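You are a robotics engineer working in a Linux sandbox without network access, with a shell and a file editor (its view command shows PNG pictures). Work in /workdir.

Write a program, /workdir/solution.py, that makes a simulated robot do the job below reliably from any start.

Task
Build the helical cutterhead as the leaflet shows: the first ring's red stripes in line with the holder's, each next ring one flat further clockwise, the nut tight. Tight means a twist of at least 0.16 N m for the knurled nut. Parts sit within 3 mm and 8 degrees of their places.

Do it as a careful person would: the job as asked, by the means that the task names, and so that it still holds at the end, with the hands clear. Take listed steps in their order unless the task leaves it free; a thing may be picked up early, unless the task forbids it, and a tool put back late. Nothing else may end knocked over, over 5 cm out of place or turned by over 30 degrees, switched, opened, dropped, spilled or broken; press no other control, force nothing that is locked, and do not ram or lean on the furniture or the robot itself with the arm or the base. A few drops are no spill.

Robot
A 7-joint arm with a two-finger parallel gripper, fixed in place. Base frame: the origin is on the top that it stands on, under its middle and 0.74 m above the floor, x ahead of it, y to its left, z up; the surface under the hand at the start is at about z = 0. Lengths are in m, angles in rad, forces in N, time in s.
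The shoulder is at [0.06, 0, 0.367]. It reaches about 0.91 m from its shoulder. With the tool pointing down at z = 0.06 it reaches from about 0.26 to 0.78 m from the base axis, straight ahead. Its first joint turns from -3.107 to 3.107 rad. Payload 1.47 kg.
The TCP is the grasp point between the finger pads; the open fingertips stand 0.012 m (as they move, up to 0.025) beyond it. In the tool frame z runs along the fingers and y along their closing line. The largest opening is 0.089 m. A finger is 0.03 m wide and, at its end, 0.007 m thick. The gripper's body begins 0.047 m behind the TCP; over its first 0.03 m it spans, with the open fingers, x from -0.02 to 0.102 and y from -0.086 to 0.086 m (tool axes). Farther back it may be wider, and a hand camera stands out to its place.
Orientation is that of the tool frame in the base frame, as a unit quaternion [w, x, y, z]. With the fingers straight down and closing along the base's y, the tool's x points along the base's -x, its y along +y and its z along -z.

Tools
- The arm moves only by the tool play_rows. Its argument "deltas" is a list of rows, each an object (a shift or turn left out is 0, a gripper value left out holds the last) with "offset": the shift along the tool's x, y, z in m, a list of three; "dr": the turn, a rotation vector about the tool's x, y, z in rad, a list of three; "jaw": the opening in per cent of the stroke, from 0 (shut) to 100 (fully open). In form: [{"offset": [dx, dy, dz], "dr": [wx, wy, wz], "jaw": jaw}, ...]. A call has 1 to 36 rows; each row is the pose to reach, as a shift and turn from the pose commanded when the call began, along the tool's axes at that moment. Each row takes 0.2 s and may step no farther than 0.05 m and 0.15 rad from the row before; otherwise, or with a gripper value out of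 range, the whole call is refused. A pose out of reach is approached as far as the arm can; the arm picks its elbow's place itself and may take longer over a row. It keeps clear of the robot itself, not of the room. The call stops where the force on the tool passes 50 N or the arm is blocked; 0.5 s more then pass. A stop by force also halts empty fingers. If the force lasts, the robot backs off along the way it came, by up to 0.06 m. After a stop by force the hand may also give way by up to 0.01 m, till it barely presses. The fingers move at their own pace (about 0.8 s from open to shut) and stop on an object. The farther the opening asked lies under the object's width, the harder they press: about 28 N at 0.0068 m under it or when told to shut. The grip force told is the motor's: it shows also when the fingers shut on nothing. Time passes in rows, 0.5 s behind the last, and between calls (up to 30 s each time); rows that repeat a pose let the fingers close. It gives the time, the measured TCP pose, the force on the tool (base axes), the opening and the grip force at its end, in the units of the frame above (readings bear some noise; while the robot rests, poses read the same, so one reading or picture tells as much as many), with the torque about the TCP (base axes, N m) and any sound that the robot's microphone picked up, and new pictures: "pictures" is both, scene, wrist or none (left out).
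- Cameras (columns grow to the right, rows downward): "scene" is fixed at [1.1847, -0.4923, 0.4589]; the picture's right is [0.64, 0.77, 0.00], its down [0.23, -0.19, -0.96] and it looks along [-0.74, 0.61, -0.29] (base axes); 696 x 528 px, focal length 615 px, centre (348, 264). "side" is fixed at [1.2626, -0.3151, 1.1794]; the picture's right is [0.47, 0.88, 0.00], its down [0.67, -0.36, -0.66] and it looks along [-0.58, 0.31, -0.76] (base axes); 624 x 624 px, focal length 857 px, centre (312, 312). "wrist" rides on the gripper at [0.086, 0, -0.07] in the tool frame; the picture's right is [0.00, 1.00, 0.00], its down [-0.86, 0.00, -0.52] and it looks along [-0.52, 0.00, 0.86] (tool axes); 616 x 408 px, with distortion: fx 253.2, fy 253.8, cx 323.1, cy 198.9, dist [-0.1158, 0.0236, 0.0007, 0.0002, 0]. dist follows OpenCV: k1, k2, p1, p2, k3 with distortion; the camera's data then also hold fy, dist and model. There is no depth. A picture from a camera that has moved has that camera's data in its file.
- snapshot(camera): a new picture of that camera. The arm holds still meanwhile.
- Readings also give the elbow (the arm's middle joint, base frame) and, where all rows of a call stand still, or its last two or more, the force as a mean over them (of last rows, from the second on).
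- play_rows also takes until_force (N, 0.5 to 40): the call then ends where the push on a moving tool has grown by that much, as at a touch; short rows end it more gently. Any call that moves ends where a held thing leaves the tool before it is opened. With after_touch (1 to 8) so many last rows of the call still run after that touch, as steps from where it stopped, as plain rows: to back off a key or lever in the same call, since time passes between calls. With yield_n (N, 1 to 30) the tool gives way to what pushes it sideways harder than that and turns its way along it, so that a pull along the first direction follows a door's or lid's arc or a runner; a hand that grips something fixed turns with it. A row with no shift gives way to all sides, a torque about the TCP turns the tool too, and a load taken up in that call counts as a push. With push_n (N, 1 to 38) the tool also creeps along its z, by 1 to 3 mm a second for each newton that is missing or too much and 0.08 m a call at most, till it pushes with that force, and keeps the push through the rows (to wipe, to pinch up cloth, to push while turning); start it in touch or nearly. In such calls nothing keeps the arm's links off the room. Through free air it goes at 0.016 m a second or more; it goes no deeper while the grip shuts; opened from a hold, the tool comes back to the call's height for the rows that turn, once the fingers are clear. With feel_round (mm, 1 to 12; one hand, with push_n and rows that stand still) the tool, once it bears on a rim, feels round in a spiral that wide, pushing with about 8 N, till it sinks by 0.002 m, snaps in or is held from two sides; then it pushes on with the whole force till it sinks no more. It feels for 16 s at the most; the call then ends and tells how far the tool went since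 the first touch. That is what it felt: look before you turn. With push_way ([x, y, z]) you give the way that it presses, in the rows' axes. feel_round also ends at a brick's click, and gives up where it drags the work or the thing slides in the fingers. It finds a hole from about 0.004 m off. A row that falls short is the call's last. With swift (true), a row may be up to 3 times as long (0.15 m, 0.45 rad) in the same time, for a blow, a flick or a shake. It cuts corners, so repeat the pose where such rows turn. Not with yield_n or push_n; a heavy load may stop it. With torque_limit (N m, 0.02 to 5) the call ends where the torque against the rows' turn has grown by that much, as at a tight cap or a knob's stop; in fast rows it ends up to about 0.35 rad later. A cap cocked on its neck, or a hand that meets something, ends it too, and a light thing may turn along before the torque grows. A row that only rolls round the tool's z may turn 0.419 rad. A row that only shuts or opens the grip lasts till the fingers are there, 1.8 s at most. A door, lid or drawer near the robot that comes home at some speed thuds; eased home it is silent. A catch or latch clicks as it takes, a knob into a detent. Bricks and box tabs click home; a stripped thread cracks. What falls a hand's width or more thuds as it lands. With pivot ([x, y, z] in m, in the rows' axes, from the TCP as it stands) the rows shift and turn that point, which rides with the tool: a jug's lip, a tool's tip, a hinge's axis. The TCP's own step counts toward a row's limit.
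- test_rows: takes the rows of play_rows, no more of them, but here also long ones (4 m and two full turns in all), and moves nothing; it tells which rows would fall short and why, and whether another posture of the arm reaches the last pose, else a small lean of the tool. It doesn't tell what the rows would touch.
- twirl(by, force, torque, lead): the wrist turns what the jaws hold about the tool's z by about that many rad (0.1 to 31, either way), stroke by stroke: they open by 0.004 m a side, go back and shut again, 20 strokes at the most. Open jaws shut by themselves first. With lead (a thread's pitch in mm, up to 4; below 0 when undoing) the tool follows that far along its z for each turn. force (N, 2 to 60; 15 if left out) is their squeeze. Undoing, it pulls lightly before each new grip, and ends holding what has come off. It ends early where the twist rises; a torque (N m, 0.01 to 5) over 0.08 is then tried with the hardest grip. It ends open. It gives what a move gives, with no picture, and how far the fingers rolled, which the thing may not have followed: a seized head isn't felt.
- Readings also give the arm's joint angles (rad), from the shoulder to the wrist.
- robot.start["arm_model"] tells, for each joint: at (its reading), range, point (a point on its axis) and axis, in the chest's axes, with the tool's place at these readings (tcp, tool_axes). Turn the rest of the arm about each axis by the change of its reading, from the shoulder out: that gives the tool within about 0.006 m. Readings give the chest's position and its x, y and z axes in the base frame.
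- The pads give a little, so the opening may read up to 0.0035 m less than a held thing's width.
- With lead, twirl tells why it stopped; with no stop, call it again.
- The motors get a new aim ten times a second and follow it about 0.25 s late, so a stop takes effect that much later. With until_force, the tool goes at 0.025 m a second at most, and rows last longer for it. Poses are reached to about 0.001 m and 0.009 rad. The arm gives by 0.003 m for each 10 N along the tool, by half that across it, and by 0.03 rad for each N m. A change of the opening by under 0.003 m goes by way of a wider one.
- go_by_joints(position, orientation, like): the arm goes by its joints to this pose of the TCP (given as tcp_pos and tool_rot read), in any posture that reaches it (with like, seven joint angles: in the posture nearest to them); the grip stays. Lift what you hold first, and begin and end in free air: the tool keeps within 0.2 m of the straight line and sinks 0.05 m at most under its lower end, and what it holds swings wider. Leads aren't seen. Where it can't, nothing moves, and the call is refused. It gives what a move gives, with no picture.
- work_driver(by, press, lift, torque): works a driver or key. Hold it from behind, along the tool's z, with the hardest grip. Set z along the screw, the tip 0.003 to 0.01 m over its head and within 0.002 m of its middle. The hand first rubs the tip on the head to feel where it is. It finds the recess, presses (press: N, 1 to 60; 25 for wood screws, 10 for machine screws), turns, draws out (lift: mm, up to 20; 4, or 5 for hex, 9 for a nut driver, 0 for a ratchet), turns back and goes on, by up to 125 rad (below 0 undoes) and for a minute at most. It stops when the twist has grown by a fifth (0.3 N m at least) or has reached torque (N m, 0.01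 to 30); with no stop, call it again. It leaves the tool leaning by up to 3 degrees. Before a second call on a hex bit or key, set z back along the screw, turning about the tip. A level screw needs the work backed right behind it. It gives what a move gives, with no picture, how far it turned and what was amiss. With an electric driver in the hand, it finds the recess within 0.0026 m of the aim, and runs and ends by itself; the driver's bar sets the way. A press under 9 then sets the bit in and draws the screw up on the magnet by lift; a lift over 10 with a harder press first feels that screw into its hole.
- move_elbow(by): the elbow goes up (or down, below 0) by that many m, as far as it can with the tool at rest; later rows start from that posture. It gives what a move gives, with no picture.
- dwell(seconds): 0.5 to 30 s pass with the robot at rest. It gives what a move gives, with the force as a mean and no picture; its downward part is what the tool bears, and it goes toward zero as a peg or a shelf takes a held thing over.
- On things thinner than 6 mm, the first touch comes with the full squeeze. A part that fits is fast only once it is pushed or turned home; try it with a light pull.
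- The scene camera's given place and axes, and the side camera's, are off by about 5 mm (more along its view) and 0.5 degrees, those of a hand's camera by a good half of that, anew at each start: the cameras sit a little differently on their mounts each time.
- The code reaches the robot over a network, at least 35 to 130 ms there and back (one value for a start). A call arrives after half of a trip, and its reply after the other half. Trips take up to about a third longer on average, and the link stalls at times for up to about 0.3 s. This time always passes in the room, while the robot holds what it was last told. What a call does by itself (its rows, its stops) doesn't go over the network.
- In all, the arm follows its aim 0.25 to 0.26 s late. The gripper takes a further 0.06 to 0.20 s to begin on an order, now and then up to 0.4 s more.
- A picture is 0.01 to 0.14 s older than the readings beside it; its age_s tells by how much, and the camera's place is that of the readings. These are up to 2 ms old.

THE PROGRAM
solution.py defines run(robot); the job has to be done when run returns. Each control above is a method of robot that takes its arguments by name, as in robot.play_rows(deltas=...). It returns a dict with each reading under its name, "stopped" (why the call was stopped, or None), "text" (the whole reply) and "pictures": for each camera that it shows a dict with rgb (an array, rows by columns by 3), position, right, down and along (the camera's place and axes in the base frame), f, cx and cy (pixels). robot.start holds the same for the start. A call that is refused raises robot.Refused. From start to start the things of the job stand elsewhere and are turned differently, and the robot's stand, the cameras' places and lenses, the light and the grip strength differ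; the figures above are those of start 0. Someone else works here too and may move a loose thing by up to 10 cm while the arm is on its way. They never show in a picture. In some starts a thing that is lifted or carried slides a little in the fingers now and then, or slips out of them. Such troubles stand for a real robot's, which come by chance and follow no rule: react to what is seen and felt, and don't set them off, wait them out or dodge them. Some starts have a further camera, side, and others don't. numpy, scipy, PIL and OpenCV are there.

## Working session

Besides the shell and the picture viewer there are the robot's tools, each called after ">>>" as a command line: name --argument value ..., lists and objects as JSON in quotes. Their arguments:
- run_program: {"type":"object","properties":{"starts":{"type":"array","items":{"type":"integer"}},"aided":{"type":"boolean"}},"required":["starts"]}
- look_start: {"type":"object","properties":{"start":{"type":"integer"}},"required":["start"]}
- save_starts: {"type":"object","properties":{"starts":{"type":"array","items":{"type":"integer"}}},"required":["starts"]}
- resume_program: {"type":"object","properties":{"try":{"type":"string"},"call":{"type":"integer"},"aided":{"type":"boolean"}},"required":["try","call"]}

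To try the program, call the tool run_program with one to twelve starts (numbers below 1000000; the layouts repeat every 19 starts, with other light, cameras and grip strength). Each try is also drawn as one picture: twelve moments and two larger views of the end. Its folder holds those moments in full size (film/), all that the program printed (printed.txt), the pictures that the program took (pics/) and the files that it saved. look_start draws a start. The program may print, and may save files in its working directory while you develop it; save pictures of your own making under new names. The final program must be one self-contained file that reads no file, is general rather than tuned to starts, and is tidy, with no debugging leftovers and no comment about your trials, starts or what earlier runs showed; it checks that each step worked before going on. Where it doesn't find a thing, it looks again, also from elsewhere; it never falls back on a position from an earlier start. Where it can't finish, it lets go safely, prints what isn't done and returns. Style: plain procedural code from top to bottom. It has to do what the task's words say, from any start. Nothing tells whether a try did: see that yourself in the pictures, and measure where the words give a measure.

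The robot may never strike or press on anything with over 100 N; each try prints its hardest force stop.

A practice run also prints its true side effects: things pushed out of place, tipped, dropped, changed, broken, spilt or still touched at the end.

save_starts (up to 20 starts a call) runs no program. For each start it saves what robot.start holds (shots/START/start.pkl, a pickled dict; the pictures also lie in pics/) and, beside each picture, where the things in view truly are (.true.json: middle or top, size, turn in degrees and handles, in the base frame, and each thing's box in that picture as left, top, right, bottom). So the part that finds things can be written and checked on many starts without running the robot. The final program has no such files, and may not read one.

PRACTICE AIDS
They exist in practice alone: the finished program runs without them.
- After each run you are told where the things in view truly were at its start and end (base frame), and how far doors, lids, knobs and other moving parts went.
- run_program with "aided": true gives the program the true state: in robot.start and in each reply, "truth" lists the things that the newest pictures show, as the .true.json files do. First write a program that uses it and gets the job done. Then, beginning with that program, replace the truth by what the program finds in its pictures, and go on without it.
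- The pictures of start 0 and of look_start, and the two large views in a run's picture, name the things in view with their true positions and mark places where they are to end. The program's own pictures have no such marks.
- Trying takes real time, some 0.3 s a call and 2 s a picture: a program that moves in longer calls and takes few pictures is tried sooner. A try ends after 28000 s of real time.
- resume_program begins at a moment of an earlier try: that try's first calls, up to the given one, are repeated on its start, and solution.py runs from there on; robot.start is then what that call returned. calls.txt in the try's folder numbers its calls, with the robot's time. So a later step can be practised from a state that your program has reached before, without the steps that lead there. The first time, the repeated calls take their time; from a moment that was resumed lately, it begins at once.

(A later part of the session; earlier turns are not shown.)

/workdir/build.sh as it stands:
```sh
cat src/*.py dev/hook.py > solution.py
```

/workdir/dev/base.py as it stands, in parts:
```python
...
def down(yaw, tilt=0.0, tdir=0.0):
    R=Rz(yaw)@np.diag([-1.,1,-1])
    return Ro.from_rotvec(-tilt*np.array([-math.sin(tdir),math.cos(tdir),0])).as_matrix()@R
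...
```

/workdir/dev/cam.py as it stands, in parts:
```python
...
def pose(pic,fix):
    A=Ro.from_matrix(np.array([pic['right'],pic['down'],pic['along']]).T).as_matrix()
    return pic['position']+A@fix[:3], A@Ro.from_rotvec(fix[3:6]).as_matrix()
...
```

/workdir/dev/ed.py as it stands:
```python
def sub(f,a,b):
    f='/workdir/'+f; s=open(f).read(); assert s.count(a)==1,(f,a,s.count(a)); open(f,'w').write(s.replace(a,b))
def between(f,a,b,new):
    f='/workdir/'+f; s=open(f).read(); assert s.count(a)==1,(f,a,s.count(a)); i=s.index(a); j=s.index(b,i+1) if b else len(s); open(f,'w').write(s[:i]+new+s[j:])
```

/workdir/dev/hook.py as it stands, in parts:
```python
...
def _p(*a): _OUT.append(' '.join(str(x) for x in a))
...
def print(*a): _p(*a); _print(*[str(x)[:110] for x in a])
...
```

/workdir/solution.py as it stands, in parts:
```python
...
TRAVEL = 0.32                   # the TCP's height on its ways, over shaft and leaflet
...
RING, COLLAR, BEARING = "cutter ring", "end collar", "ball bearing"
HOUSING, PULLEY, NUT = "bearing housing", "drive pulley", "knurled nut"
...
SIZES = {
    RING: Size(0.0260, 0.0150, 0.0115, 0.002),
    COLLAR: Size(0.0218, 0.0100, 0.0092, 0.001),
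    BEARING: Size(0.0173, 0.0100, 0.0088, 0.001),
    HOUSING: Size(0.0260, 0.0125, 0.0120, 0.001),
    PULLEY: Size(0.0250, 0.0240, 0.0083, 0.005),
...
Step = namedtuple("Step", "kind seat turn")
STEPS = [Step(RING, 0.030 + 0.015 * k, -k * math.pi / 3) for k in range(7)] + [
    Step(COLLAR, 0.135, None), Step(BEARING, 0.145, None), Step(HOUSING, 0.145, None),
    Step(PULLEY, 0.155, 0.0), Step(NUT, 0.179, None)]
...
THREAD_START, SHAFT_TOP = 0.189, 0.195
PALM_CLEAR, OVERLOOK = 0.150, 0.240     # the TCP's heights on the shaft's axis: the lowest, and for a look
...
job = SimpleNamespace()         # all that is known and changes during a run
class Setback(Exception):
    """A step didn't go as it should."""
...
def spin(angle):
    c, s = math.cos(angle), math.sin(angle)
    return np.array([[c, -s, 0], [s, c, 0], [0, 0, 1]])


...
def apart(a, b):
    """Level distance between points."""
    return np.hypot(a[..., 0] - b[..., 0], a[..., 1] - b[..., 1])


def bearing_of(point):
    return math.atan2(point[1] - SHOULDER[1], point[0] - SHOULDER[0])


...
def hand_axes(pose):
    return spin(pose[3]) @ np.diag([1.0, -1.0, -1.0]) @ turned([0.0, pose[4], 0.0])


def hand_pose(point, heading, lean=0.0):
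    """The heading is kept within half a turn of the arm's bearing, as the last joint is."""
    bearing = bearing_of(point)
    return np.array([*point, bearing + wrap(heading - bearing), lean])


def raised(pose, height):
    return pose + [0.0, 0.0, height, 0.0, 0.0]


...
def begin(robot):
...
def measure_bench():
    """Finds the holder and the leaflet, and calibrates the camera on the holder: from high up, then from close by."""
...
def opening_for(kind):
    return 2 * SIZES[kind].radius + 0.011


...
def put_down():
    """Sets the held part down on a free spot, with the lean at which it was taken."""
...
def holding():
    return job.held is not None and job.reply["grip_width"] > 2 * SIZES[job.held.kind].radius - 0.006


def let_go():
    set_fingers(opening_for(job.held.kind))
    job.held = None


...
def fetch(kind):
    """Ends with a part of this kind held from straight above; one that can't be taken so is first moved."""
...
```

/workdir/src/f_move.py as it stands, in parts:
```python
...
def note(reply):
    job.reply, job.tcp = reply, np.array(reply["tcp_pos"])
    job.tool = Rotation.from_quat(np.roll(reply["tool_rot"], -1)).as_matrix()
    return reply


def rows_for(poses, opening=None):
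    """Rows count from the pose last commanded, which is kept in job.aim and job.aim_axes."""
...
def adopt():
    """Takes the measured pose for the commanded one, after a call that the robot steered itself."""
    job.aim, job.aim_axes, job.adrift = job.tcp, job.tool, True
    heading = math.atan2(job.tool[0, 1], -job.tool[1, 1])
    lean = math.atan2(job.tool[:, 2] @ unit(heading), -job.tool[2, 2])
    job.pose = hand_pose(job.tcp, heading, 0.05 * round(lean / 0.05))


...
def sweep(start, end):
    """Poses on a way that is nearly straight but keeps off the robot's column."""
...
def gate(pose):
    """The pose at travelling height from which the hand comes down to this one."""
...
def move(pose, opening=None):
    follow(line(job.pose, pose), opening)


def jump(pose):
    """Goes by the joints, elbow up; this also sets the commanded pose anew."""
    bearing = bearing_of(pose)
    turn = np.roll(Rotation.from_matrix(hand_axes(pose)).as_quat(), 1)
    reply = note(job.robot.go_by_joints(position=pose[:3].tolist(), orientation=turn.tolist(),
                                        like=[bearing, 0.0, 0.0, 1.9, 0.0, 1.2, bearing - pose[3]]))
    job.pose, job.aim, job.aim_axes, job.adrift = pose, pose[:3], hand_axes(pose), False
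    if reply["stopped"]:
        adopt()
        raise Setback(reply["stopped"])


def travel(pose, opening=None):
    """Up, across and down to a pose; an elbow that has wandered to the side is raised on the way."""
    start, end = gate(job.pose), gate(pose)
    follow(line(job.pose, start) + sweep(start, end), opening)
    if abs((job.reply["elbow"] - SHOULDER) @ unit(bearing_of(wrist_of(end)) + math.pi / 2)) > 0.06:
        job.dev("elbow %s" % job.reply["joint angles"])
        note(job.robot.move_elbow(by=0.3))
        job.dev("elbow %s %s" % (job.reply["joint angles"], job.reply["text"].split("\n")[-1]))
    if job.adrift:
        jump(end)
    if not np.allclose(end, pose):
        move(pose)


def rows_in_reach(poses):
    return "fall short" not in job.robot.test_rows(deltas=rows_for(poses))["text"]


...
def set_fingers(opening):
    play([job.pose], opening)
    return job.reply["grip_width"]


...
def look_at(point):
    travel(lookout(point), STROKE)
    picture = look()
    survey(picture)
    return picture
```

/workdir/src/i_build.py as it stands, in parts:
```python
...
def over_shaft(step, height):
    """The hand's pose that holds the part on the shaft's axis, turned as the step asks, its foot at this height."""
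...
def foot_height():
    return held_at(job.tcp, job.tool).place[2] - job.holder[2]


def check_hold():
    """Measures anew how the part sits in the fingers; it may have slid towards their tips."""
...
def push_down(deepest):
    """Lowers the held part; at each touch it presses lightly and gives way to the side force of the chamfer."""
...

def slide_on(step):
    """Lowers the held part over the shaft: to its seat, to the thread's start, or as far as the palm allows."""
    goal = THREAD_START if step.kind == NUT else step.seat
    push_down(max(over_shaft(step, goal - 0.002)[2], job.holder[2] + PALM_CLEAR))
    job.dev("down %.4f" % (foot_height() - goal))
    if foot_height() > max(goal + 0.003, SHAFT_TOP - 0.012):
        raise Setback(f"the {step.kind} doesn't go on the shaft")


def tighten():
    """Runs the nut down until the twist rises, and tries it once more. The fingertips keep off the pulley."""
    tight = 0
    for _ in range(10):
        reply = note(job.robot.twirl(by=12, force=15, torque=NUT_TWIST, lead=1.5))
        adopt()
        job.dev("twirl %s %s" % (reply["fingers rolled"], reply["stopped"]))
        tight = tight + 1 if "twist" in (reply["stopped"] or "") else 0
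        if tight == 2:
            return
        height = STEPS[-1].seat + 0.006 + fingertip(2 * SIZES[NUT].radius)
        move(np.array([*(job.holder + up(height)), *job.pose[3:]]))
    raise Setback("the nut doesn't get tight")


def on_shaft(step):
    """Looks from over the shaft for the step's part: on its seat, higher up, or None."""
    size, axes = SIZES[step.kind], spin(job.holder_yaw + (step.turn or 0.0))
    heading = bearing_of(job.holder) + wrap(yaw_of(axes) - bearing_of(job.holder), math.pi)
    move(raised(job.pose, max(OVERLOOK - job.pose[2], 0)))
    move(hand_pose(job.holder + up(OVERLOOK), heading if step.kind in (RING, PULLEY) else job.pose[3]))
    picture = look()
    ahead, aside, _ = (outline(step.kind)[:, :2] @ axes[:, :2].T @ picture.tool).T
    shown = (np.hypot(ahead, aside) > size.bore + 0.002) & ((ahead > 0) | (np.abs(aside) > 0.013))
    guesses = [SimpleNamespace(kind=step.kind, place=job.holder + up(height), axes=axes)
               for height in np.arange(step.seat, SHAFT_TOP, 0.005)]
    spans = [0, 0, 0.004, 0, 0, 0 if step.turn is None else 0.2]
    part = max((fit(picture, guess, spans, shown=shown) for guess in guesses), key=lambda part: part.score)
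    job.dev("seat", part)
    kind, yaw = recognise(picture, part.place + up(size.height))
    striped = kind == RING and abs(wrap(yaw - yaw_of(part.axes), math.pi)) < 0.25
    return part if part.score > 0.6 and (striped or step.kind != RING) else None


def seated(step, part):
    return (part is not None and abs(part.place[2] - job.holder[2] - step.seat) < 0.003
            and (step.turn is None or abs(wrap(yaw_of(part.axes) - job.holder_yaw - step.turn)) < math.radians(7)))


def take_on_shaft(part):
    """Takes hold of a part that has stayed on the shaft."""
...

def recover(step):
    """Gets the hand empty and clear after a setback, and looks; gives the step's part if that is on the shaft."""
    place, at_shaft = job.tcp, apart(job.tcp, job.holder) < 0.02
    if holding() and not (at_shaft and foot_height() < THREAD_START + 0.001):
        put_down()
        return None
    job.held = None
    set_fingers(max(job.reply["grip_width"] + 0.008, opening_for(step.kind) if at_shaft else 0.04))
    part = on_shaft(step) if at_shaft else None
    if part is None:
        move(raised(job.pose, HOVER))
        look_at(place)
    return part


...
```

```bash
cd /workdir && cat > /tmp/e2.py <<'EOF'
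exec(open('/workdir/dev/ed.py').read())
between('src/f_move.py','def jump(pose):','def travel(','''def jump(pose):
    """Goes by the joints, elbow up, which also sets the commanded pose anew; by rows if the joints find no way."""
    bearing = bearing_of(pose)
    turn = np.roll(Rotation.from_matrix(hand_axes(pose)).as_quat(), 1)
    try:
        reply = note(job.robot.go_by_joints(position=pose[:3].tolist(), orientation=turn.tolist(),
                                            like=[bearing, 0.0, 0.0, 1.9, 0.0, 1.2, bearing - pose[3]]))
    except job.robot.Refused:
        move(pose)
        return
    job.pose, job.aim, job.aim_axes, job.adrift = pose, pose[:3], hand_axes(pose), False
    if reply["stopped"]:
        adopt()
        raise Setback(reply["stopped"])


''')
between('src/i_build.py','def slide_on(step):','def tighten(','''def slide_on(step):
    """Carries the held part over the shaft and lowers it: to its seat or the thread, or as far as the palm allows."""
    travel(over_shaft(step, SHAFT_TOP + 0.02))
    check_hold()
    move(over_shaft(step, SHAFT_TOP + 0.016))
    goal = THREAD_START if step.kind == NUT else step.seat
    push_down(max(over_shaft(step, goal - 0.002)[2], job.holder[2] + PALM_CLEAR))
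    job.dev("down %.4f" % (foot_height() - goal))
    if foot_height() > max(goal + 0.003, SHAFT_TOP - 0.012):
        raise Setback(f"the {step.kind} doesn't go on the shaft")


''')
sub('src/i_build.py','''    move(raised(job.pose, max(OVERLOOK - job.pose[2], 0)))
    move(hand_pose(''','''    rise(OVERLOOK)
    move(hand_pose(''')
sub('src/f_move.py','''def rows_in_reach(''','''def rise(height):
    """Goes straight up, if the TCP is under this height."""
    move(raised(job.pose, max(height - job.pose[2], 0)))


def rows_in_reach(''')
between('src/i_build.py','def recover(step):',None,'''def at_shaft():
    return apart(job.tcp, job.holder) < 0.02


def free_hand():
    """Gets the hand empty and off the work. A part that is on the shaft stays there; another is set down."""
    if holding() and not (at_shaft() and foot_height() < THREAD_START + 0.001):
        put_down()
        return
    job.held = None
    set_fingers(max(job.reply["grip_width"] + 0.008, opening_for(RING) if at_shaft() else 0.04))
    rise(OVERLOOK if at_shaft() else 0.08)


def recover(step):
    """Frees the hand after a setback and looks where it was; gives the step's part if that is on the shaft."""
    free_hand()
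    part = on_shaft(step) if at_shaft() else None
    if part is None:
        look_at(job.tcp)
    return part


def mount(step):
    """Fits the step's part; after a setback it goes on from what it then sees."""
    for attempt in range(12):
        try:
            part = recover(step) if attempt else None
            if part is None:
                fetch(step.kind)
                slide_on(step)
            elif step.kind == NUT:
                take_on_shaft(part)
            elif seated(step, part):
                return
            else:
                take_on_shaft(part)
                rise(OVERLOOK)
                slide_on(step)
            if step.kind == NUT:
                tighten()
            let_go()
            if seated(step, on_shaft(step)):
                return
            raise Setback(f"the {step.kind} isn't seen on its seat")
        except Setback as setback:
            print(f"Setback: {setback}.")
            job.dev("setback")
    raise Setback(f"the {step.kind} couldn't be fitted")


def run(robot):
    begin(robot)
    done = 0
    try:
        measure_bench()
        job.dev("bench")
        for step in STEPS:
            mount(step)
            job.stack, done = step.seat + SIZES[step.kind].height, done + 1
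        print("The cutterhead is built.")
    except (Setback, robot.Refused) as setback:
        print(f"Stopped: {setback}. Not done: {', '.join(step.kind for step in STEPS[done:])}.")
    try:
        free_hand()
        move(gate(job.pose))
    except (Setback, robot.Refused) as setback:
        print(f"The hand isn't clear of the work: {setback}.")
''')
EOF
python3 /tmp/e2.py
cat > dev/drop.py <<'EOF'


# ---- drop experiment
def _run(robot):
    import random
    begin(robot); measure_bench(); job.dev("bench")
    rng = np.random.default_rng(int(abs(job.holder[0]) * 1e6))
    job.stack = 0.030
    kinds = [RING] * 5 + [COLLAR, BEARING, HOUSING, PULLEY, NUT]
    for i in range(22):
        kind = kinds[rng.integers(len(kinds))]
        if not any(t.kind == kind for t in job.things): continue
        try:
            fetch(kind)
            start = job.pose.copy()
            goal = over_shaft(Step(kind, 0, None), TRAVEL)
            # a place on the way, over the plate's rim or further in
            share = 1 - min(rng.uniform(0.02, 0.10) / apart(start, goal), 1)
            p = start + (goal - start) * share; p[2] = TRAVEL
            travel(raised(start, TRAVEL - start[2]))
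            way = sweep(job.pose, p)
            rows = rows_for(way + [p + (goal - start) * [1, 1, 0, 0, 0] / apart(start, goal) * 0.012 * k for k in (1, 2, 3)])
            for r in rows[len(way) - 1:]: r['jaw'] = 100
            note(job.robot.play_rows(deltas=rows)); adopt(); job.held = None
            job.robot.dwell(seconds=1.5)
            look_at(p)
            T = [t for t in job.reply['truth'] if t['name'] == kind]
            loc = lambda t: (np.array(t['centre']) - job.holder) @ spin(job.holder_yaw) * 1000
            _p('DROP', kind, 'from', (p[:3] - job.holder) @ spin(job.holder_yaw) * 1000, '->', [(loc(t).round().tolist(), t['tilt']) for t in T if apart(np.array(t['centre']), p) < 0.1 or t['tilt'] > 3 or len(T) == 1])
        except Setback as s:
            _p('setback', s)
            try: free_hand(); look_at(job.tcp)
            except Setback: pass
EOF
cat src/*.py dev/hook.py dev/drop.py > solution.py
```

```text
(no output)
```

>>> run_program --starts '[12,13,14,15]' --aided true

```text
start 12: the program ran to its end; ended at 598 s after 345 calls; force stops 0; side effects: ch collar was dropped, not set down; ch ring6 was dropped, not set down; ch nut was dropped, not set down; ch ring4 was dropped, not set down; ch ring7 was dropped, not set down; ch housing was dropped, not set down; picture: runs/015_start12/film.png
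truly, at the start (base frame, m): cutter ring middle [0.271, 0.285, 0.008], turned -155.0 degrees; cutter ring middle [0.172, 0.147, 0.008], turned 50.0 degrees; cutter ring middle [0.165, 0.244, 0.008], turned 98.0 degrees; cutter ring middle [0.383, 0.47, 0.008], turned 129.0 degrees; cutter ring middle [0.141, 0.39, 0.008], turned -26.0 degrees; cutter ring middle [0.045, 0.367, 0.008], turned 0.0 degrees; cutter ring middle [0.231, 0.386, 0.008], turned 102.0 degrees; end collar middle [0.342, 0.183, 0.005], turned 50.0 degrees; ball bearing middle [0.665, 0.168, 0.005], turned 82.0 degrees; bearing housing middle [0.54, 0.399, 0.007], turned -48.0 degrees; drive pulley middle [0.492, 0.245, 0.012], turned 65.0 degrees; knurled nut middle [0.634, 0.374, 0.007], turned -50.0 degrees
truly, at the end (base frame, m): cutter ring middle [0.284, 0.364, 0.008], turned -163.0 degrees; cutter ring middle [0.172, 0.147, 0.008], turned 50.0 degrees; cutter ring middle [0.165, 0.244, 0.008], turned 98.0 degrees; cutter ring middle [0.335, 0.427, 0.008], turned 140.0 degrees; cutter ring middle [0.327, 0.349, 0.039], turned -26.0 degrees; cutter ring middle [0.313, 0.348, 0.054], turned -31.0 degrees; cutter ring middle [0.332, 0.353, 0.024], turned 139.0 degrees; end collar middle [0.355, 0.225, 0.005], turned -91.0 degrees; ball bearing middle [0.489, 0.315, 0.005], turned 84.0 degrees; bearing housing middle [0.445, 0.387, 0.018], turned -130.0 degrees; drive pulley middle [0.492, 0.245, 0.012], turned 65.0 degrees; knurled nut middle [0.437, 0.346, 0.023], turned -39.0 degrees; leaflet middle [0.355, 0.622, 0.133], turned 1.0 degrees
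real 376 s, cpu 54 s, robot 598 s, calls 345

start 13: the program ran to its end; ended at 592 s after 362 calls; force stops 0; side effects: ch ring1 was dropped, not set down; ch ring4 was dropped, not set down; ch ring5 was dropped, not set down; ch collar was dropped, not set down; ch ring6 was dropped, not set down; ch ring2 was dropped, not set down; picture: runs/015_start13/film.png
truly, at the start (base frame, m): cutter ring middle [0.471, 0.162, 0.008], turned -56.0 degrees; cutter ring middle [0.297, 0.311, 0.008], turned 96.0 degrees; cutter ring middle [0.113, 0.241, 0.008], turned 135.0 degrees; cutter ring middle [0.435, 0.443, 0.008], turned 150.0 degrees; cutter ring middle [0.203, 0.371, 0.008], turned 13.0 degrees; cutter ring middle [0.096, 0.533, 0.008], turned 52.0 degrees; cutter ring middle [0.251, 0.444, 0.008], turned 0.0 degrees; end collar middle [0.282, 0.187, 0.005], turned 156.0 degrees; ball bearing middle [0.703, 0.262, 0.005], turned 165.0 degrees; bearing housing middle [0.658, 0.351, 0.007], turned -124.0 degrees; drive pulley middle [0.535, 0.446, 0.012], turned -115.0 degrees; knurled nut middle [0.651, 0.465, 0.007], turned -158.0 degrees
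truly, at the end (base frame, m): cutter ring middle [0.439, 0.261, 0.008], turned 46.0 degrees; cutter ring middle [0.304, 0.339, 0.008], turned 107.0 degrees; cutter ring middle [0.113, 0.241, 0.008], turned 135.0 degrees; cutter ring middle [0.44, 0.475, 0.008], turned 147.0 degrees; cutter ring middle [0.372, 0.345, 0.024], turned -28.0 degrees; cutter ring middle [0.244, 0.508, 0.008], turned -25.0 degrees; cutter ring middle [0.402, 0.464, 0.017], turned -58.0 degrees; end collar middle [0.385, 0.264, 0.005], turned 86.0 degrees; ball bearing middle [0.822, 0.202, 0.005], turned 40.0 degrees; bearing housing middle [0.546, 0.357, 0.007], turned -34.0 degrees; drive pulley middle [0.535, 0.446, 0.012], turned -115.0 degrees; knurled nut middle [1.49, 0.08, -0.725], turned 6.0 degrees; leaflet middle [0.45, 0.626, 0.133], turned -3.0 degrees
real 397 s, cpu 61 s, robot 592 s, calls 362

start 14: the program ran to its end; ended at 545 s after 344 calls; force stops 0; side effects: ch nut on the floor; ch collar was dropped, not set down; ch ring2 was dropped, not set down; ch ring1 was dropped, not set down; ch housing was dropped, not set down; ch pulley was dropped, not set down; picture: runs/015_start14/film.png
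truly, at the start (base frame, m): cutter ring middle [0.468, 0.146, 0.008], turned -62.0 degrees; cutter ring middle [0.486, 0.266, 0.008], turned -34.0 degrees; cutter ring middle [0.747, 0.27, 0.008], turned 0.0 degrees; cutter ring middle [0.617, -0.015, 0.008], turned -103.0 degrees; cutter ring middle [0.677, 0.171, 0.008], turned -127.0 degrees; cutter ring middle [0.818, 0.053, 0.008], turned 43.0 degrees; cutter ring middle [0.712, 0.091, 0.008], turned 92.0 degrees; end collar middle [0.27, 0.037, 0.005], turned 109.0 degrees; ball bearing middle [0.334, 0.143, 0.005], turned -76.0 degrees; bearing housing middle [0.258, -0.264, 0.007], turned -111.0 degrees; drive pulley middle [0.352, -0.008, 0.012], turned -85.0 degrees; knurled nut middle [0.346, -0.143, 0.007], turned -145.0 degrees
truly, at the end (base frame, m): cutter ring middle [0.246, 0.249, 0.008], turned -64.0 degrees; cutter ring middle [0.43, 0.222, 0.008], turned 127.0 degrees; cutter ring middle [0.747, 0.27, 0.008], turned 0.0 degrees; cutter ring middle [0.538, -0.064, 0.008], turned 91.0 degrees; cutter ring middle [0.605, 0.11, 0.008], turned 141.0 degrees; cutter ring middle [0.818, 0.053, 0.008], turned 43.0 degrees; cutter ring middle [0.636, 0.149, 0.008], turned 175.0 degrees; end collar middle [0.443, 0.117, 0.005], turned -140.0 degrees; ball bearing middle [0.461, 0.03, 0.021], turned -22.0 degrees; bearing housing middle [0.426, -0.075, 0.007], turned 170.0 degrees; drive pulley middle [0.412, -0.01, 0.015], turned -86.0 degrees; knurled nut middle [-0.671, -1.061, -0.725], turned 166.0 degrees; leaflet middle [0.646, -0.205, 0.133], turned -137.0 degrees
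real 355 s, cpu 44 s, robot 545 s, calls 344

start 15: the program ran to its end; ended at 587 s after 358 calls; force stops 0; side effects: ch ring7 was dropped, not set down; ch housing was dropped, not set down; ch ring1 was dropped, not set down; ch nut was dropped, not set down; ch collar was dropped, not set down; ch ring4 was dropped, not set down; picture: runs/015_start15/film.png
truly, at the start (base frame, m): cutter ring middle [0.307, 0.27, 0.008], turned 168.0 degrees; cutter ring middle [0.204, 0.257, 0.008], turned -102.0 degrees; cutter ring middle [0.078, 0.259, 0.008], turned 126.0 degrees; cutter ring middle [0.386, 0.436, 0.008], turned 121.0 degrees; cutter ring middle [0.206, 0.359, 0.008], turned 108.0 degrees; cutter ring middle [0.162, 0.453, 0.008], turned 73.0 degrees; cutter ring middle [0.257, 0.439, 0.008], turned -177.0 degrees; end collar middle [0.382, 0.171, 0.005], turned 101.0 degrees; ball bearing middle [0.561, 0.341, 0.005], turned -99.0 degrees; bearing housing middle [0.754, 0.294, 0.007], turned 14.0 degrees; drive pulley middle [0.497, 0.228, 0.012], turned 61.0 degrees; knurled nut middle [0.632, 0.348, 0.007], turned -112.0 degrees
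truly, at the end (base frame, m): 
real 387 s, cpu 60 s, robot 587 s, calls 358
```

```bash
cd /workdir && grep -h "DROP\|^setback" runs/015*/dev.txt | cut -c1-230
```

```text
DROP cutter ring from [-86.4 -43.7 319.8] -> [([-95.0, 24.0, 8.0], 180)]
DROP bearing housing from [ 91.4  33.6 319.8] -> [([65.0, 47.0, 18.0], 152)]
setback the drive pulley isn't where it was seen
setback the cutter ring isn't where it was seen
DROP cutter ring from [-41.5  85.1 319.8] -> [([-95.0, 24.0, 8.0], 180), ([-45.0, 87.0, 8.0], 0)]
setback the drive pulley isn't where it was seen
DROP knurled nut from [ 64.5   8.7 319.8] -> [([57.0, 6.0, 23.0], 0)]
setback the drive pulley isn't where it was seen
DROP cutter ring from [-46.3  14.6 319.8] -> []
setback the drive pulley isn't where it was seen
DROP end collar from [-18.1 -77.1 319.8] -> []
DROP end collar from [ -8.4 -75.4 319.8] -> []
DROP cutter ring from [-42.8   9.9 319.8] -> []
DROP end collar from [  0.8 -41.2 319.8] -> []
DROP cutter ring from [-63.3  14.4 319.8] -> [([-96.0, 24.0, 8.0], 180), ([-45.0, 87.0, 8.0], 0), ([-52.0, 10.0, 39.0], 0), ([-47.0, 13.0, 24.0], 0)]
DROP cutter ring from [-70.5   5.2 319.8] -> [([-96.0, 24.0, 8.0], 180), ([-45.0, 87.0, 8.0], 0), ([-53.0, 9.0, 39.0], 0), ([-67.0, 8.0, 54.0], 0), ([-48.0, 13.0, 24.0], 0)]
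DROP ball bearing from [ 36.9 -22.7 319.8] -> [([109.0, -25.0, 5.0], 0)]
DROP end collar from [ -6.1 -33.4 319.8] -> [([-25.0, -115.0, 5.0], 0)]
DROP bearing housing from [ 69.1   3.4 319.7] -> [([62.0, -1.0, 23.0], 0)]
DROP cutter ring from [  2.9  61.1 319.7] -> [([10.0, 134.0, 8.0], 180)]
DROP cutter ring from [-53.6 -11.9 319.7] -> [([-124.0, -20.0, 8.0], 0), ([10.0, 134.0, 8.0], 180)]
DROP cutter ring from [-51.7  -8.  319.7] -> [([-126.0, -1.0, 8.0], 180), ([10.0, 134.0, 8.0], 180)]
setback the cutter ring isn't where it was seen
DROP knurled nut from [ 97.5 -13.2 319.7] -> [([139.0, -19.0, 7.0], 180)]
DROP cutter ring from [-10.1 -88.9 319.7] -> [([9.0, -79.0, 8.0], 180), ([-126.0, -1.0, 8.0], 180), ([10.0, 134.0, 8.0], 180)]
setback the drive pulley isn't where it was seen
DROP cutter ring from [-69.5  40.4 319.7] -> [([9.0, -79.0, 8.0], 180), ([-126.0, -1.0, 8.0], 180), ([10.0, 135.0, 8.0], 180), ([-28.0, 124.0, 17.0], 22)]
DROP knurled nut from [ 32.9 -17.6 319.7] -> [([1060.0, -260.0, -725.0], 90)]
DROP end collar from [-40.6 -41.7 319.7] -> [([-45.0, -76.0, 5.0], 180)]
DROP cutter ring from [-69.5  10.  319.7] -> [([9.0, -79.0, 8.0], 180), ([-126.0, -1.0, 8.0], 180), ([10.0, 135.0, 8.0], 180), ([-58.0, 6.0, 24.0], 0), ([-28.0, 124.0, 17.0], 22)]
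setback the bearing housing isn't where it was seen
DROP ball bearing from [ 22.8  -6.9 319.7] -> [([392.0, -138.0, 5.0], 0)]
DROP cutter ring from [-76.5  44.8 319.7] -> [([9.0, -79.0, 8.0], 180), ([-126.0, -1.0, 8.0], 180), ([10.0, 135.0, 8.0], 180), ([-58.0, 5.0, 24.0], 0), ([-186.0, 168.0, 8.0], 180), ([-28.0, 124.0, 17.0], 22)]
setback the cutter ring isn't where it was seen
setback the cutter ring isn't where it was seen
setback the drive pulley isn't where it was seen
setback the cutter ring isn't where it was seen
setback the end collar can't be reached
setback the bearing housing isn't where it was seen
setback the cutter ring isn't where it was seen
DROP cutter ring from [-19.  -32.1 319.6] -> []
DROP cutter ring from [-49.6  21.6 319.6] -> [([-27.0, 35.0, 41.0], 90)]
DROP bearing housing from [ 63.6   5.  319.6] -> [([77.0, 5.0, 17.0], 26)]
DROP ball bearing from [ 32.3 -58.9 319.6] -> [([25.0, -35.0, 21.0], 0)]
DROP end collar from [ 54.3 -61.9 319.6] -> [([82.0, -279.0, 5.0], 0)]
DROP end collar from [ 10.  -34.1 319.6] -> [([-27.0, -108.0, 5.0], 180)]
DROP cutter ring from [-42.2  21.3 319.6] -> [([36.0, 64.0, 17.0], 24)]
DROP cutter ring from [-78.2 -21.5 319.6] -> [([36.0, 64.0, 17.0], 24)]
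DROP cutter ring from [-85.3 -41.2 319.6] -> [([36.0, 64.0, 17.0], 24), ([-189.0, 6.0, 15.0], 162)]
DROP drive pulley from [ 33.2 -22.1 319.6] -> [([46.0, -11.0, 32.0], 26)]
DROP knurled nut from [ 28.6   0.9 319.6] -> [([1595.0, -66.0, -725.0], 90)]
DROP cutter ring from [-73.9   6.7 319.6] -> [([36.0, 64.0, 17.0], 24), ([-121.0, -64.0, 8.0], 0), ([-185.0, 4.0, 8.0], 180)]
DROP bearing housing from [ 45.5  14.6 319.6] -> [([122.0, 14.0, 7.0], 180)]
setback the bearing housing isn't where it was seen
DROP cutter ring from [-56.9 -30.1 319.6] -> [([-54.0, -30.0, 24.0], 0), ([-185.0, 4.0, 8.0], 180)]
DROP cutter ring from [-18.2 -20.  319.6] -> [([-90.0, -16.0, 16.0], 19), ([-185.0, 4.0, 8.0], 180)]
DROP cutter ring from [-37.1  -5.6 319.6] -> [([-135.0, 10.0, 8.0], 180), ([-185.0, 4.0, 8.0], 180)]
DROP cutter ring from [-55.4 -31.7 319.9] -> [([-85.0, -2.0, 17.0], 159)]
DROP ball bearing from [ 87.5   0.6 319.9] -> [([389.0, 141.0, 5.0], 0)]
DROP bearing housing from [ 41.9 -20.6 319.9] -> [([121.0, -33.0, 7.0], 180)]
DROP cutter ring from [-76.8  43.9 319.9] -> [([-98.0, -12.0, 8.0], 180), ([-41.0, 96.0, 8.0], 0), ([-122.0, 176.0, 25.0], 90)]
setback the ball bearing can't be reached
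setback the bearing housing isn't where it was seen
setback the ball bearing can't be reached
setback the drive pulley isn't where it was seen
DROP knurled nut from [ 35.    1.2 319.9] -> [([111.0, 19.0, 7.0], 0)]
DROP cutter ring from [-47.8   3.9 319.9] -> [([-98.0, -12.0, 8.0], 180), ([-41.0, 96.0, 8.0], 0), ([-64.0, 4.0, 24.0], 180), ([-122.0, 176.0, 25.0], 90)]
DROP cutter ring from [-84.8 -31.2 319.9] -> [([-98.0, -12.0, 8.0], 180), ([-100.0, -116.0, 8.0], 180), ([-64.0, 4.0, 24.0], 180), ([-122.0, 176.0, 25.0], 90)]
setback the drive pulley isn't where it was seen
setback the drive pulley isn't where it was seen
DROP end collar from [-12.  -41.3 319.9] -> [([30.0, -162.0, 5.0], 0)]
setback the ball bearing can't be reached
setback the drive pulley isn't where it was seen
setback the bearing housing isn't where it was seen
DROP cutter ring from [-64.8  27.3 319.9] -> [([-98.0, -12.0, 8.0], 180), ([-100.0, -116.0, 8.0], 180), ([-37.0, 100.0, 8.0], 0), ([-68.0, 4.0, 23.0], 178), ([-108.0, 112.0, 25.0], 90), ([-122.0, 176.0, 25.0], 90)]
DROP cutter ring from [-34.4  92.3 319.9] -> [([-98.0, -12.0, 8.0], 180), ([-100.0, -116.0, 8.0], 180), ([-38.0, 95.0, 8.0], 0), ([-68.0, 4.0, 23.0], 178), ([-108.0, 112.0, 25.0], 90), ([-122.0, 176.0, 25.0], 90)]
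DROP cutter ring from [-85.4  26.  319.9] -> []
DROP drive pulley from [ 30.7 -51.3 319.9] -> []
```

```bash
cd /workdir && sh build.sh && python3 -m py_compile solution.py
```

```text
(no output)
```

>>> run_program --starts '[0,1,8,12,13,14,15,16,18]' --aided true

```text
start 0: the program ran to its end; ended at 749 s after 381 calls; force stops 0; side effects: none; picture: runs/016_start0/film.png
truly, at the start (base frame, m): cutter ring middle [0.38, 0.081, 0.008], turned -29.0 degrees; cutter ring middle [0.332, 0.167, 0.008], turned -96.0 degrees; cutter ring middle [0.229, 0.101, 0.008], turned 144.0 degrees; cutter ring middle [0.52, 0.292, 0.008], turned -138.0 degrees; cutter ring middle [0.253, 0.191, 0.008], turned 3.0 degrees; cutter ring middle [0.205, 0.288, 0.008], turned 5.0 degrees; cutter ring middle [0.298, 0.272, 0.008], turned 162.0 degrees; end collar middle [0.376, 0.282, 0.005], turned -32.0 degrees; ball bearing middle [0.602, 0.108, 0.005], turned 82.0 degrees; bearing housing middle [0.468, 0.05, 0.007], turned -29.0 degrees; drive pulley middle [0.796, 0.052, 0.012], turned -35.0 degrees; knurled nut middle [0.707, 0.16, 0.007], turned 96.0 degrees
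truly, at the end (base frame, m): cutter ring middle [0.48, 0.19, 0.053], turned -60.0 degrees; cutter ring middle [0.48, 0.19, 0.068], turned 60.0 degrees; cutter ring middle [0.48, 0.19, 0.113], turned 60.0 degrees; cutter ring middle [0.48, 0.19, 0.038], turned -1.0 degrees; cutter ring middle [0.48, 0.19, 0.098], turned -60.0 degrees; cutter ring middle [0.48, 0.19, 0.128], turned 0.0 degrees; cutter ring middle [0.48, 0.19, 0.083], turned -180.0 degrees; end collar middle [0.48, 0.19, 0.14], turned -18.0 degrees; ball bearing middle [0.48, 0.19, 0.15], turned 94.0 degrees; bearing housing middle [0.48, 0.19, 0.152], turned -3.0 degrees; drive pulley middle [0.48, 0.19, 0.167], turned 0.0 degrees; knurled nut middle [0.48, 0.19, 0.186], turned 41.0 degrees; leaflet middle [0.481, 0.452, 0.133], turned 2.0 degrees
Setback: the drive pulley isn't seen on its seat.
The cutterhead is built.
real 711 s, cpu 23 s, robot 749 s, calls 381

start 1: the program ran to its end; ended at 740 s after 371 calls; force stops 0; side effects: none; picture: runs/016_start1/film.png
truly, at the start (base frame, m): cutter ring middle [0.36, 0.257, 0.008], turned 65.0 degrees; cutter ring middle [0.336, 0.172, 0.008], turned 72.0 degrees; cutter ring middle [0.172, 0.235, 0.008], turned 165.0 degrees; cutter ring middle [0.332, 0.348, 0.008], turned 109.0 degrees; cutter ring middle [0.24, 0.341, 0.008], turned 11.0 degrees; cutter ring middle [0.173, 0.454, 0.008], turned -46.0 degrees; cutter ring middle [0.308, 0.436, 0.008], turned -179.0 degrees; end collar middle [0.673, 0.355, 0.005], turned 172.0 degrees; ball bearing middle [0.76, 0.257, 0.005], turned -4.0 degrees; bearing housing middle [0.489, 0.226, 0.007], turned -48.0 degrees; drive pulley middle [0.655, 0.442, 0.012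], turned 152.0 degrees; knurled nut middle [0.771, 0.377, 0.007], turned 107.0 degrees
truly, at the end (base frame, m): cutter ring middle [0.48, 0.34, 0.038], turned 0.0 degrees; cutter ring middle [0.48, 0.34, 0.083], turned 0.0 degrees; cutter ring middle [0.48, 0.34, 0.128], turned -180.0 degrees; cutter ring middle [0.48, 0.34, 0.053], turned 120.0 degrees; cutter ring middle [0.48, 0.34, 0.098], turned -60.0 degrees; cutter ring middle [0.48, 0.34, 0.113], turned -120.0 degrees; cutter ring middle [0.48, 0.34, 0.068], turned -120.0 degrees; end collar middle [0.48, 0.34, 0.14], turned 180.0 degrees; ball bearing middle [0.48, 0.34, 0.15], turned 13.0 degrees; bearing housing middle [0.481, 0.34, 0.152], turned -60.0 degrees; drive pulley middle [0.48, 0.34, 0.167], turned 0.0 degrees; knurled nut middle [0.48, 0.34, 0.186], turned 120.0 degrees; leaflet middle [0.504, 0.599, 0.133], turned -1.0 degrees
The cutterhead is built.
real 640 s, cpu 24 s, robot 740 s, calls 371

start 8: the program ran to its end; ended at 737 s after 357 calls; force stops 0; side effects: none; picture: runs/016_start8/film.png
truly, at the start (base frame, m): cutter ring middle [0.261, 0.352, 0.008], turned -77.0 degrees; cutter ring middle [0.163, 0.421, 0.008], turned 72.0 degrees; cutter ring middle [0.252, 0.484, 0.008], turned 38.0 degrees; cutter ring middle [0.361, 0.265, 0.008], turned 67.0 degrees; cutter ring middle [0.37, 0.432, 0.008], turned -72.0 degrees; cutter ring middle [0.479, 0.541, 0.008], turned -13.0 degrees; cutter ring middle [0.45, 0.36, 0.008], turned 83.0 degrees; end collar middle [0.19, 0.184, 0.005], turned -155.0 degrees; ball bearing middle [0.459, 0.282, 0.005], turned 167.0 degrees; bearing housing middle [0.447, 0.027, 0.007], turned 47.0 degrees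; drive pulley middle [0.42, -0.149, 0.012], turned -129.0 degrees; knurled nut middle [0.275, 0.035, 0.007], turned -91.0 degrees; leaflet middle [0.607, 0.255, 0.133], turned -90.0 degrees
truly, at the end (base frame, m): cutter ring middle [0.34, 0.17, 0.053], turned -150.0 degrees; cutter ring middle [0.34, 0.17, 0.098], turned 30.0 degrees; cutter ring middle [0.34, 0.17, 0.113], turned -30.0 degrees; cutter ring middle [0.34, 0.17, 0.038], turned 90.0 degrees; cutter ring middle [0.34, 0.17, 0.083], turned -90.0 degrees; cutter ring middle [0.34, 0.17, 0.128], turned -90.0 degrees; cutter ring middle [0.34, 0.17, 0.068], turned -30.0 degrees; end collar middle [0.34, 0.17, 0.14], turned -164.0 degrees; ball bearing middle [0.34, 0.17, 0.15], turned 48.0 degrees; bearing housing middle [0.341, 0.17, 0.152], turned 89.0 degrees; drive pulley middle [0.34, 0.17, 0.167], turned -90.0 degrees; knurled nut middle [0.34, 0.17, 0.186], turned -84.0 degrees; leaflet middle [0.607, 0.255, 0.133], turned -90.0 degrees
The cutterhead is built.
real 717 s, cpu 23 s, robot 737 s, calls 357

start 12: the program ran to its end; ended at 816 s after 421 calls; force stops 0; side effects: none; picture: runs/016_start12/film.png
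truly, at the start (base frame, m): cutter ring middle [0.271, 0.285, 0.008], turned -155.0 degrees; cutter ring middle [0.172, 0.147, 0.008], turned 50.0 degrees; cutter ring middle [0.165, 0.244, 0.008], turned 98.0 degrees; cutter ring middle [0.383, 0.47, 0.008], turned 129.0 degrees; cutter ring middle [0.141, 0.39, 0.008], turned -26.0 degrees; cutter ring middle [0.045, 0.367, 0.008], turned 0.0 degrees; cutter ring middle [0.231, 0.386, 0.008], turned 102.0 degrees; end collar middle [0.342, 0.183, 0.005], turned 50.0 degrees; ball bearing middle [0.665, 0.168, 0.005], turned 82.0 degrees; bearing housing middle [0.54, 0.399, 0.007], turned -48.0 degrees; drive pulley middle [0.492, 0.245, 0.012], turned 65.0 degrees; knurled nut middle [0.634, 0.374, 0.007], turned -50.0 degrees
truly, at the end (base frame, m): cutter ring middle [0.38, 0.34, 0.038], turned 0.0 degrees; cutter ring middle [0.38, 0.34, 0.128], turned 180.0 degrees; cutter ring middle [0.38, 0.34, 0.113], turned 60.0 degrees; cutter ring middle [0.38, 0.34, 0.053], turned -60.0 degrees; cutter ring middle [0.38, 0.34, 0.083], turned 0.0 degrees; cutter ring middle [0.38, 0.34, 0.098], turned -60.0 degrees; cutter ring middle [0.38, 0.34, 0.068], turned 60.0 degrees; end collar middle [0.38, 0.34, 0.14], turned 91.0 degrees; ball bearing middle [0.38, 0.34, 0.15], turned 109.0 degrees; bearing housing middle [0.38, 0.341, 0.152], turned -60.0 degrees; drive pulley middle [0.38, 0.34, 0.167], turned 0.0 degrees; knurled nut middle [0.38, 0.34, 0.186], turned -33.0 degrees; leaflet middle [0.355, 0.622, 0.133], turned 1.0 degrees
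Setback: stopped in row 9: the held thing left the tool; the commanded pose is now the measured one.
Setback: stopped in row 2: the held thing left the tool; the commanded pose is now the measured one.
Setback: stopped in row 14: the held thing left the tool; the commanded pose is now the measured one.
Setback: stopped in row 12: the held thing left the tool; the commanded pose is now the measured one.
Setback: stopped in row 12: the held thing left the tool; the commanded pose is now the measured one.
The cutterhead is built.
real 817 s, cpu 27 s, robot 816 s, calls 421

start 13: the program ran to its end; ended at 699 s after 352 calls; force stops 0; side effects: none; picture: runs/016_start13/film.png
truly, at the start (base frame, m): cutter ring middle [0.471, 0.162, 0.008], turned -56.0 degrees; cutter ring middle [0.297, 0.311, 0.008], turned 96.0 degrees; cutter ring middle [0.113, 0.241, 0.008], turned 135.0 degrees; cutter ring middle [0.435, 0.443, 0.008], turned 150.0 degrees; cutter ring middle [0.203, 0.371, 0.008], turned 13.0 degrees; cutter ring middle [0.096, 0.533, 0.008], turned 52.0 degrees; cutter ring middle [0.251, 0.444, 0.008], turned 0.0 degrees; end collar middle [0.282, 0.187, 0.005], turned 156.0 degrees; ball bearing middle [0.703, 0.262, 0.005], turned 165.0 degrees; bearing housing middle [0.658, 0.351, 0.007], turned -124.0 degrees; drive pulley middle [0.535, 0.446, 0.012], turned -115.0 degrees; knurled nut middle [0.651, 0.465, 0.007], turned -158.0 degrees
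truly, at the end (base frame, m): cutter ring middle [0.43, 0.34, 0.068], turned -120.0 degrees; cutter ring middle [0.43, 0.34, 0.053], turned 120.0 degrees; cutter ring middle [0.43, 0.34, 0.128], turned 180.0 degrees; cutter ring middle [0.43, 0.34, 0.038], turned 180.0 degrees; cutter ring middle [0.43, 0.34, 0.098], turned -60.0 degrees; cutter ring middle [0.43, 0.34, 0.113], turned 60.0 degrees; cutter ring middle [0.43, 0.34, 0.083], turned 0.0 degrees; end collar middle [0.43, 0.34, 0.14], turned 158.0 degrees; ball bearing middle [0.43, 0.34, 0.15], turned -173.0 degrees; bearing housing middle [0.43, 0.34, 0.152], turned -120.0 degrees; drive pulley middle [0.43, 0.34, 0.167], turned 1.0 degrees; knurled nut middle [0.43, 0.34, 0.186], turned -139.0 degrees; leaflet middle [0.449, 0.619, 0.133], turned -1.0 degrees
Setback: the cutter ring isn't where it was seen.
The cutterhead is built.
real 667 s, cpu 22 s, robot 699 s, calls 352

start 14: the program ran to its end; ended at 818 s after 427 calls; force stops 0; side effects: none; picture: runs/016_start14/film.png
truly, at the start (base frame, m): cutter ring middle [0.468, 0.146, 0.008], turned -62.0 degrees; cutter ring middle [0.486, 0.266, 0.008], turned -34.0 degrees; cutter ring middle [0.747, 0.27, 0.008], turned 0.0 degrees; cutter ring middle [0.617, -0.015, 0.008], turned -103.0 degrees; cutter ring middle [0.677, 0.171, 0.008], turned -127.0 degrees; cutter ring middle [0.818, 0.053, 0.008], turned 43.0 degrees; cutter ring middle [0.712, 0.091, 0.008], turned 92.0 degrees; end collar middle [0.27, 0.037, 0.005], turned 109.0 degrees; ball bearing middle [0.334, 0.143, 0.005], turned -76.0 degrees; bearing housing middle [0.258, -0.264, 0.007], turned -111.0 degrees; drive pulley middle [0.352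, -0.008, 0.012], turned -85.0 degrees; knurled nut middle [0.346, -0.143, 0.007], turned -145.0 degrees
truly, at the end (base frame, m): cutter ring middle [0.502, 0.021, 0.053], turned -15.0 degrees; cutter ring middle [0.502, 0.021, 0.098], turned -15.0 degrees; cutter ring middle [0.502, 0.021, 0.128], turned 45.0 degrees; cutter ring middle [0.502, 0.021, 0.038], turned -135.0 degrees; cutter ring middle [0.502, 0.021, 0.083], turned -135.0 degrees; cutter ring middle [0.502, 0.021, 0.113], turned -75.0 degrees; cutter ring middle [0.502, 0.021, 0.068], turned 105.0 degrees; end collar middle [0.502, 0.021, 0.14], turned 100.0 degrees; ball bearing middle [0.502, 0.021, 0.15], turned -113.0 degrees; bearing housing middle [0.502, 0.021, 0.152], turned -75.0 degrees; drive pulley middle [0.502, 0.021, 0.167], turned -134.0 degrees; knurled nut middle [0.502, 0.021, 0.186], turned -105.0 degrees; leaflet middle [0.646, -0.205, 0.133], turned -137.0 degrees
Setback: stopped in row 9: the held thing left the tool; the commanded pose is now the measured one.
Setback: stopped in row 5: the held thing left the tool; the commanded pose is now the measured one.
Setback: stopped in row 3: the held thing left the tool; the commanded pose is now the measured one.
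The cutterhead is built.
real 871 s, cpu 26 s, robot 818 s, calls 427

start 15: the program ran to its end; ended at 712 s after 358 calls; force stops 0; side effects: none; picture: runs/016_start15/film.png
truly, at the start (base frame, m): cutter ring middle [0.307, 0.27, 0.008], turned 168.0 degrees; cutter ring middle [0.204, 0.257, 0.008], turned -102.0 degrees; cutter ring middle [0.078, 0.259, 0.008], turned 126.0 degrees; cutter ring middle [0.386, 0.436, 0.008], turned 121.0 degrees; cutter ring middle [0.206, 0.359, 0.008], turned 108.0 degrees; cutter ring middle [0.162, 0.453, 0.008], turned 73.0 degrees; cutter ring middle [0.257, 0.439, 0.008], turned -177.0 degrees; end collar middle [0.382, 0.171, 0.005], turned 101.0 degrees; ball bearing middle [0.561, 0.341, 0.005], turned -99.0 degrees; bearing housing middle [0.754, 0.294, 0.007], turned 14.0 degrees; drive pulley middle [0.497, 0.228, 0.012], turned 61.0 degrees; knurled nut middle [0.632, 0.348, 0.007], turned -112.0 degrees
truly, at the end (base frame, m): cutter ring middle [0.43, 0.34, 0.038], turned -180.0 degrees; cutter ring middle [0.43, 0.34, 0.083], turned -180.0 degrees; cutter ring middle [0.43, 0.34, 0.128], turned 0.0 degrees; cutter ring middle [0.43, 0.34, 0.113], turned 60.0 degrees; cutter ring middle [0.43, 0.34, 0.068], turned 60.0 degrees; cutter ring middle [0.43, 0.34, 0.098], turned 120.0 degrees; cutter ring middle [0.43, 0.34, 0.053], turned -60.0 degrees; end collar middle [0.43, 0.34, 0.14], turned 114.0 degrees; ball bearing middle [0.43, 0.34, 0.15], turned -86.0 degrees; bearing housing middle [0.43, 0.34, 0.152], turned 60.0 degrees; drive pulley middle [0.43, 0.34, 0.167], turned 1.0 degrees; knurled nut middle [0.43, 0.34, 0.186], turned -99.0 degrees; leaflet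 middle [0.476, 0.609, 0.133], turned -2.0 degrees
The cutterhead is built.
real 680 s, cpu 23 s, robot 712 s, calls 358

start 16: the program ran to its end; ended at 824 s after 425 calls; force stops 0; side effects: none; picture: runs/016_start16/film.png
truly, at the start (base frame, m): cutter ring middle [0.344, 0.159, 0.008], turned -53.0 degrees; cutter ring middle [0.315, 0.034, 0.008], turned 69.0 degrees; cutter ring middle [0.156, 0.108, 0.008], turned 162.0 degrees; cutter ring middle [0.551, 0.292, 0.008], turned -57.0 degrees; cutter ring middle [0.252, 0.161, 0.008], turned -11.0 degrees; cutter ring middle [0.178, 0.339, 0.008], turned -99.0 degrees; cutter ring middle [0.337, 0.289, 0.008], turned 178.0 degrees; end collar middle [0.434, 0.277, 0.005], turned 48.0 degrees; ball bearing middle [0.618, 0.018, 0.005], turned 45.0 degrees; bearing housing middle [0.673, 0.238, 0.007], turned -103.0 degrees; drive pulley middle [0.756, 0.105, 0.012], turned 120.0 degrees; knurled nut middle [0.597, 0.174, 0.007], turned -50.0 degrees; leaflet middle [0.476, 0.457, 0.133], turned 3.0 degrees
truly, at the end (base frame, m): cutter ring middle [0.48, 0.19, 0.053], turned -60.0 degrees; cutter ring middle [0.48, 0.19, 0.083], turned -180.0 degrees; cutter ring middle [0.48, 0.19, 0.128], turned 180.0 degrees; cutter ring middle [0.48, 0.19, 0.038], turned 0.0 degrees; cutter ring middle [0.48, 0.19, 0.098], turned -60.0 degrees; cutter ring middle [0.48, 0.19, 0.113], turned -120.0 degrees; cutter ring middle [0.48, 0.19, 0.068], turned -120.0 degrees; end collar middle [0.48, 0.19, 0.14], turned 6.0 degrees; ball bearing middle [0.48, 0.19, 0.15], turned 68.0 degrees; bearing housing middle [0.48, 0.19, 0.152], turned -121.0 degrees; drive pulley middle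 [0.48, 0.19, 0.167], turned 0.0 degrees; knurled nut middle [0.48, 0.19, 0.186], turned -45.0 degrees; leaflet middle [0.476, 0.457, 0.133], turned 3.0 degrees
Setback: stopped in row 7: the held thing left the tool; the commanded pose is now the measured one.
Setback: stopped in row 2: the held thing left the tool; the commanded pose is now the measured one.
Setback: the cutter ring can't be reached.
Setback: the cutter ring can't be reached.
The cutterhead is built.
real 785 s, cpu 27 s, robot 824 s, calls 425

start 18: the program ran to its end; ended at 734 s after 480 calls; force stops 0; side effects: none; picture: runs/016_start18/film.png
truly, at the start (base frame, m): cutter ring middle [0.559, 0.06, 0.008], turned -166.0 degrees; cutter ring middle [0.357, 0.053, 0.008], turned 25.0 degrees; cutter ring middle [0.206, 0.255, 0.008], turned 156.0 degrees; cutter ring middle [0.444, 0.455, 0.008], turned -165.0 degrees; cutter ring middle [0.257, 0.337, 0.008], turned 2.0 degrees; cutter ring middle [0.12, 0.331, 0.008], turned 62.0 degrees; cutter ring middle [0.344, 0.437, 0.008], turned 180.0 degrees; end collar middle [0.675, 0.028, 0.005], turned -135.0 degrees; ball bearing middle [0.674, 0.349, 0.005], turned 144.0 degrees; bearing housing middle [0.591, 0.261, 0.007], turned -34.0 degrees; drive pulley middle [0.737, 0.442, 0.012], turned 91.0 degrees; knurled nut middle [0.681, 0.188, 0.007], turned -150.0 degrees
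truly, at the end (base frame, m): cutter ring middle [0.48, 0.34, 0.098], turned -61.0 degrees; cutter ring middle [0.48, 0.34, 0.113], turned 60.0 degrees; cutter ring middle [0.48, 0.34, 0.083], turned 180.0 degrees; cutter ring middle [0.48, 0.34, 0.038], turned 180.0 degrees; cutter ring middle [0.48, 0.34, 0.068], turned -120.0 degrees; cutter ring middle [0.48, 0.34, 0.128], turned 0.0 degrees; cutter ring middle [0.48, 0.34, 0.053], turned -60.0 degrees; end collar middle [0.48, 0.34, 0.14], turned -96.0 degrees; ball bearing middle [0.48, 0.34, 0.15], turned 153.0 degrees; bearing housing middle [0.48, 0.341, 0.152], turned 1.0 degrees; drive pulley middle [0.48, 0.34, 0.167], turned 1.0 degrees; knurled nut middle [0.604, 0.271, 0.015], turned -150.0 degrees; leaflet middle [0.487, 0.621, 0.133], turned 1.0 degrees
Setback: stopped in row 9: the held thing left the tool; the commanded pose is now the measured one.
Setback: stopped in row 15: the held thing left the tool; the commanded pose is now the measured one.
Setback: stopped in row 9: the held thing left the tool; the commanded pose is now the measured one.
Setback: stopped in row 15: the held thing left the tool; the commanded pose is now the measured one.
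Setback: the knurled nut isn't where it was seen.
Setback: the knurled nut isn't where it was seen.
Setback: the fingers didn't close on the knurled nut.
Setback: the knurled nut isn't where it was seen.
Setback: the knurled nut isn't where it was seen.
Setback: the knurled nut isn't where it was seen.
Setback: the knurled nut isn't where it was seen.
Setback: the knurled nut isn't where it was seen.
Setback: the knurled nut isn't where it was seen.
Setback: the knurled nut isn't where it was seen.
Setback: the knurled nut isn't where it was seen.
Stopped: the knurled nut couldn't be fitted. Not done: knurled nut.
real 693 s, cpu 30 s, robot 734 s, calls 480
```

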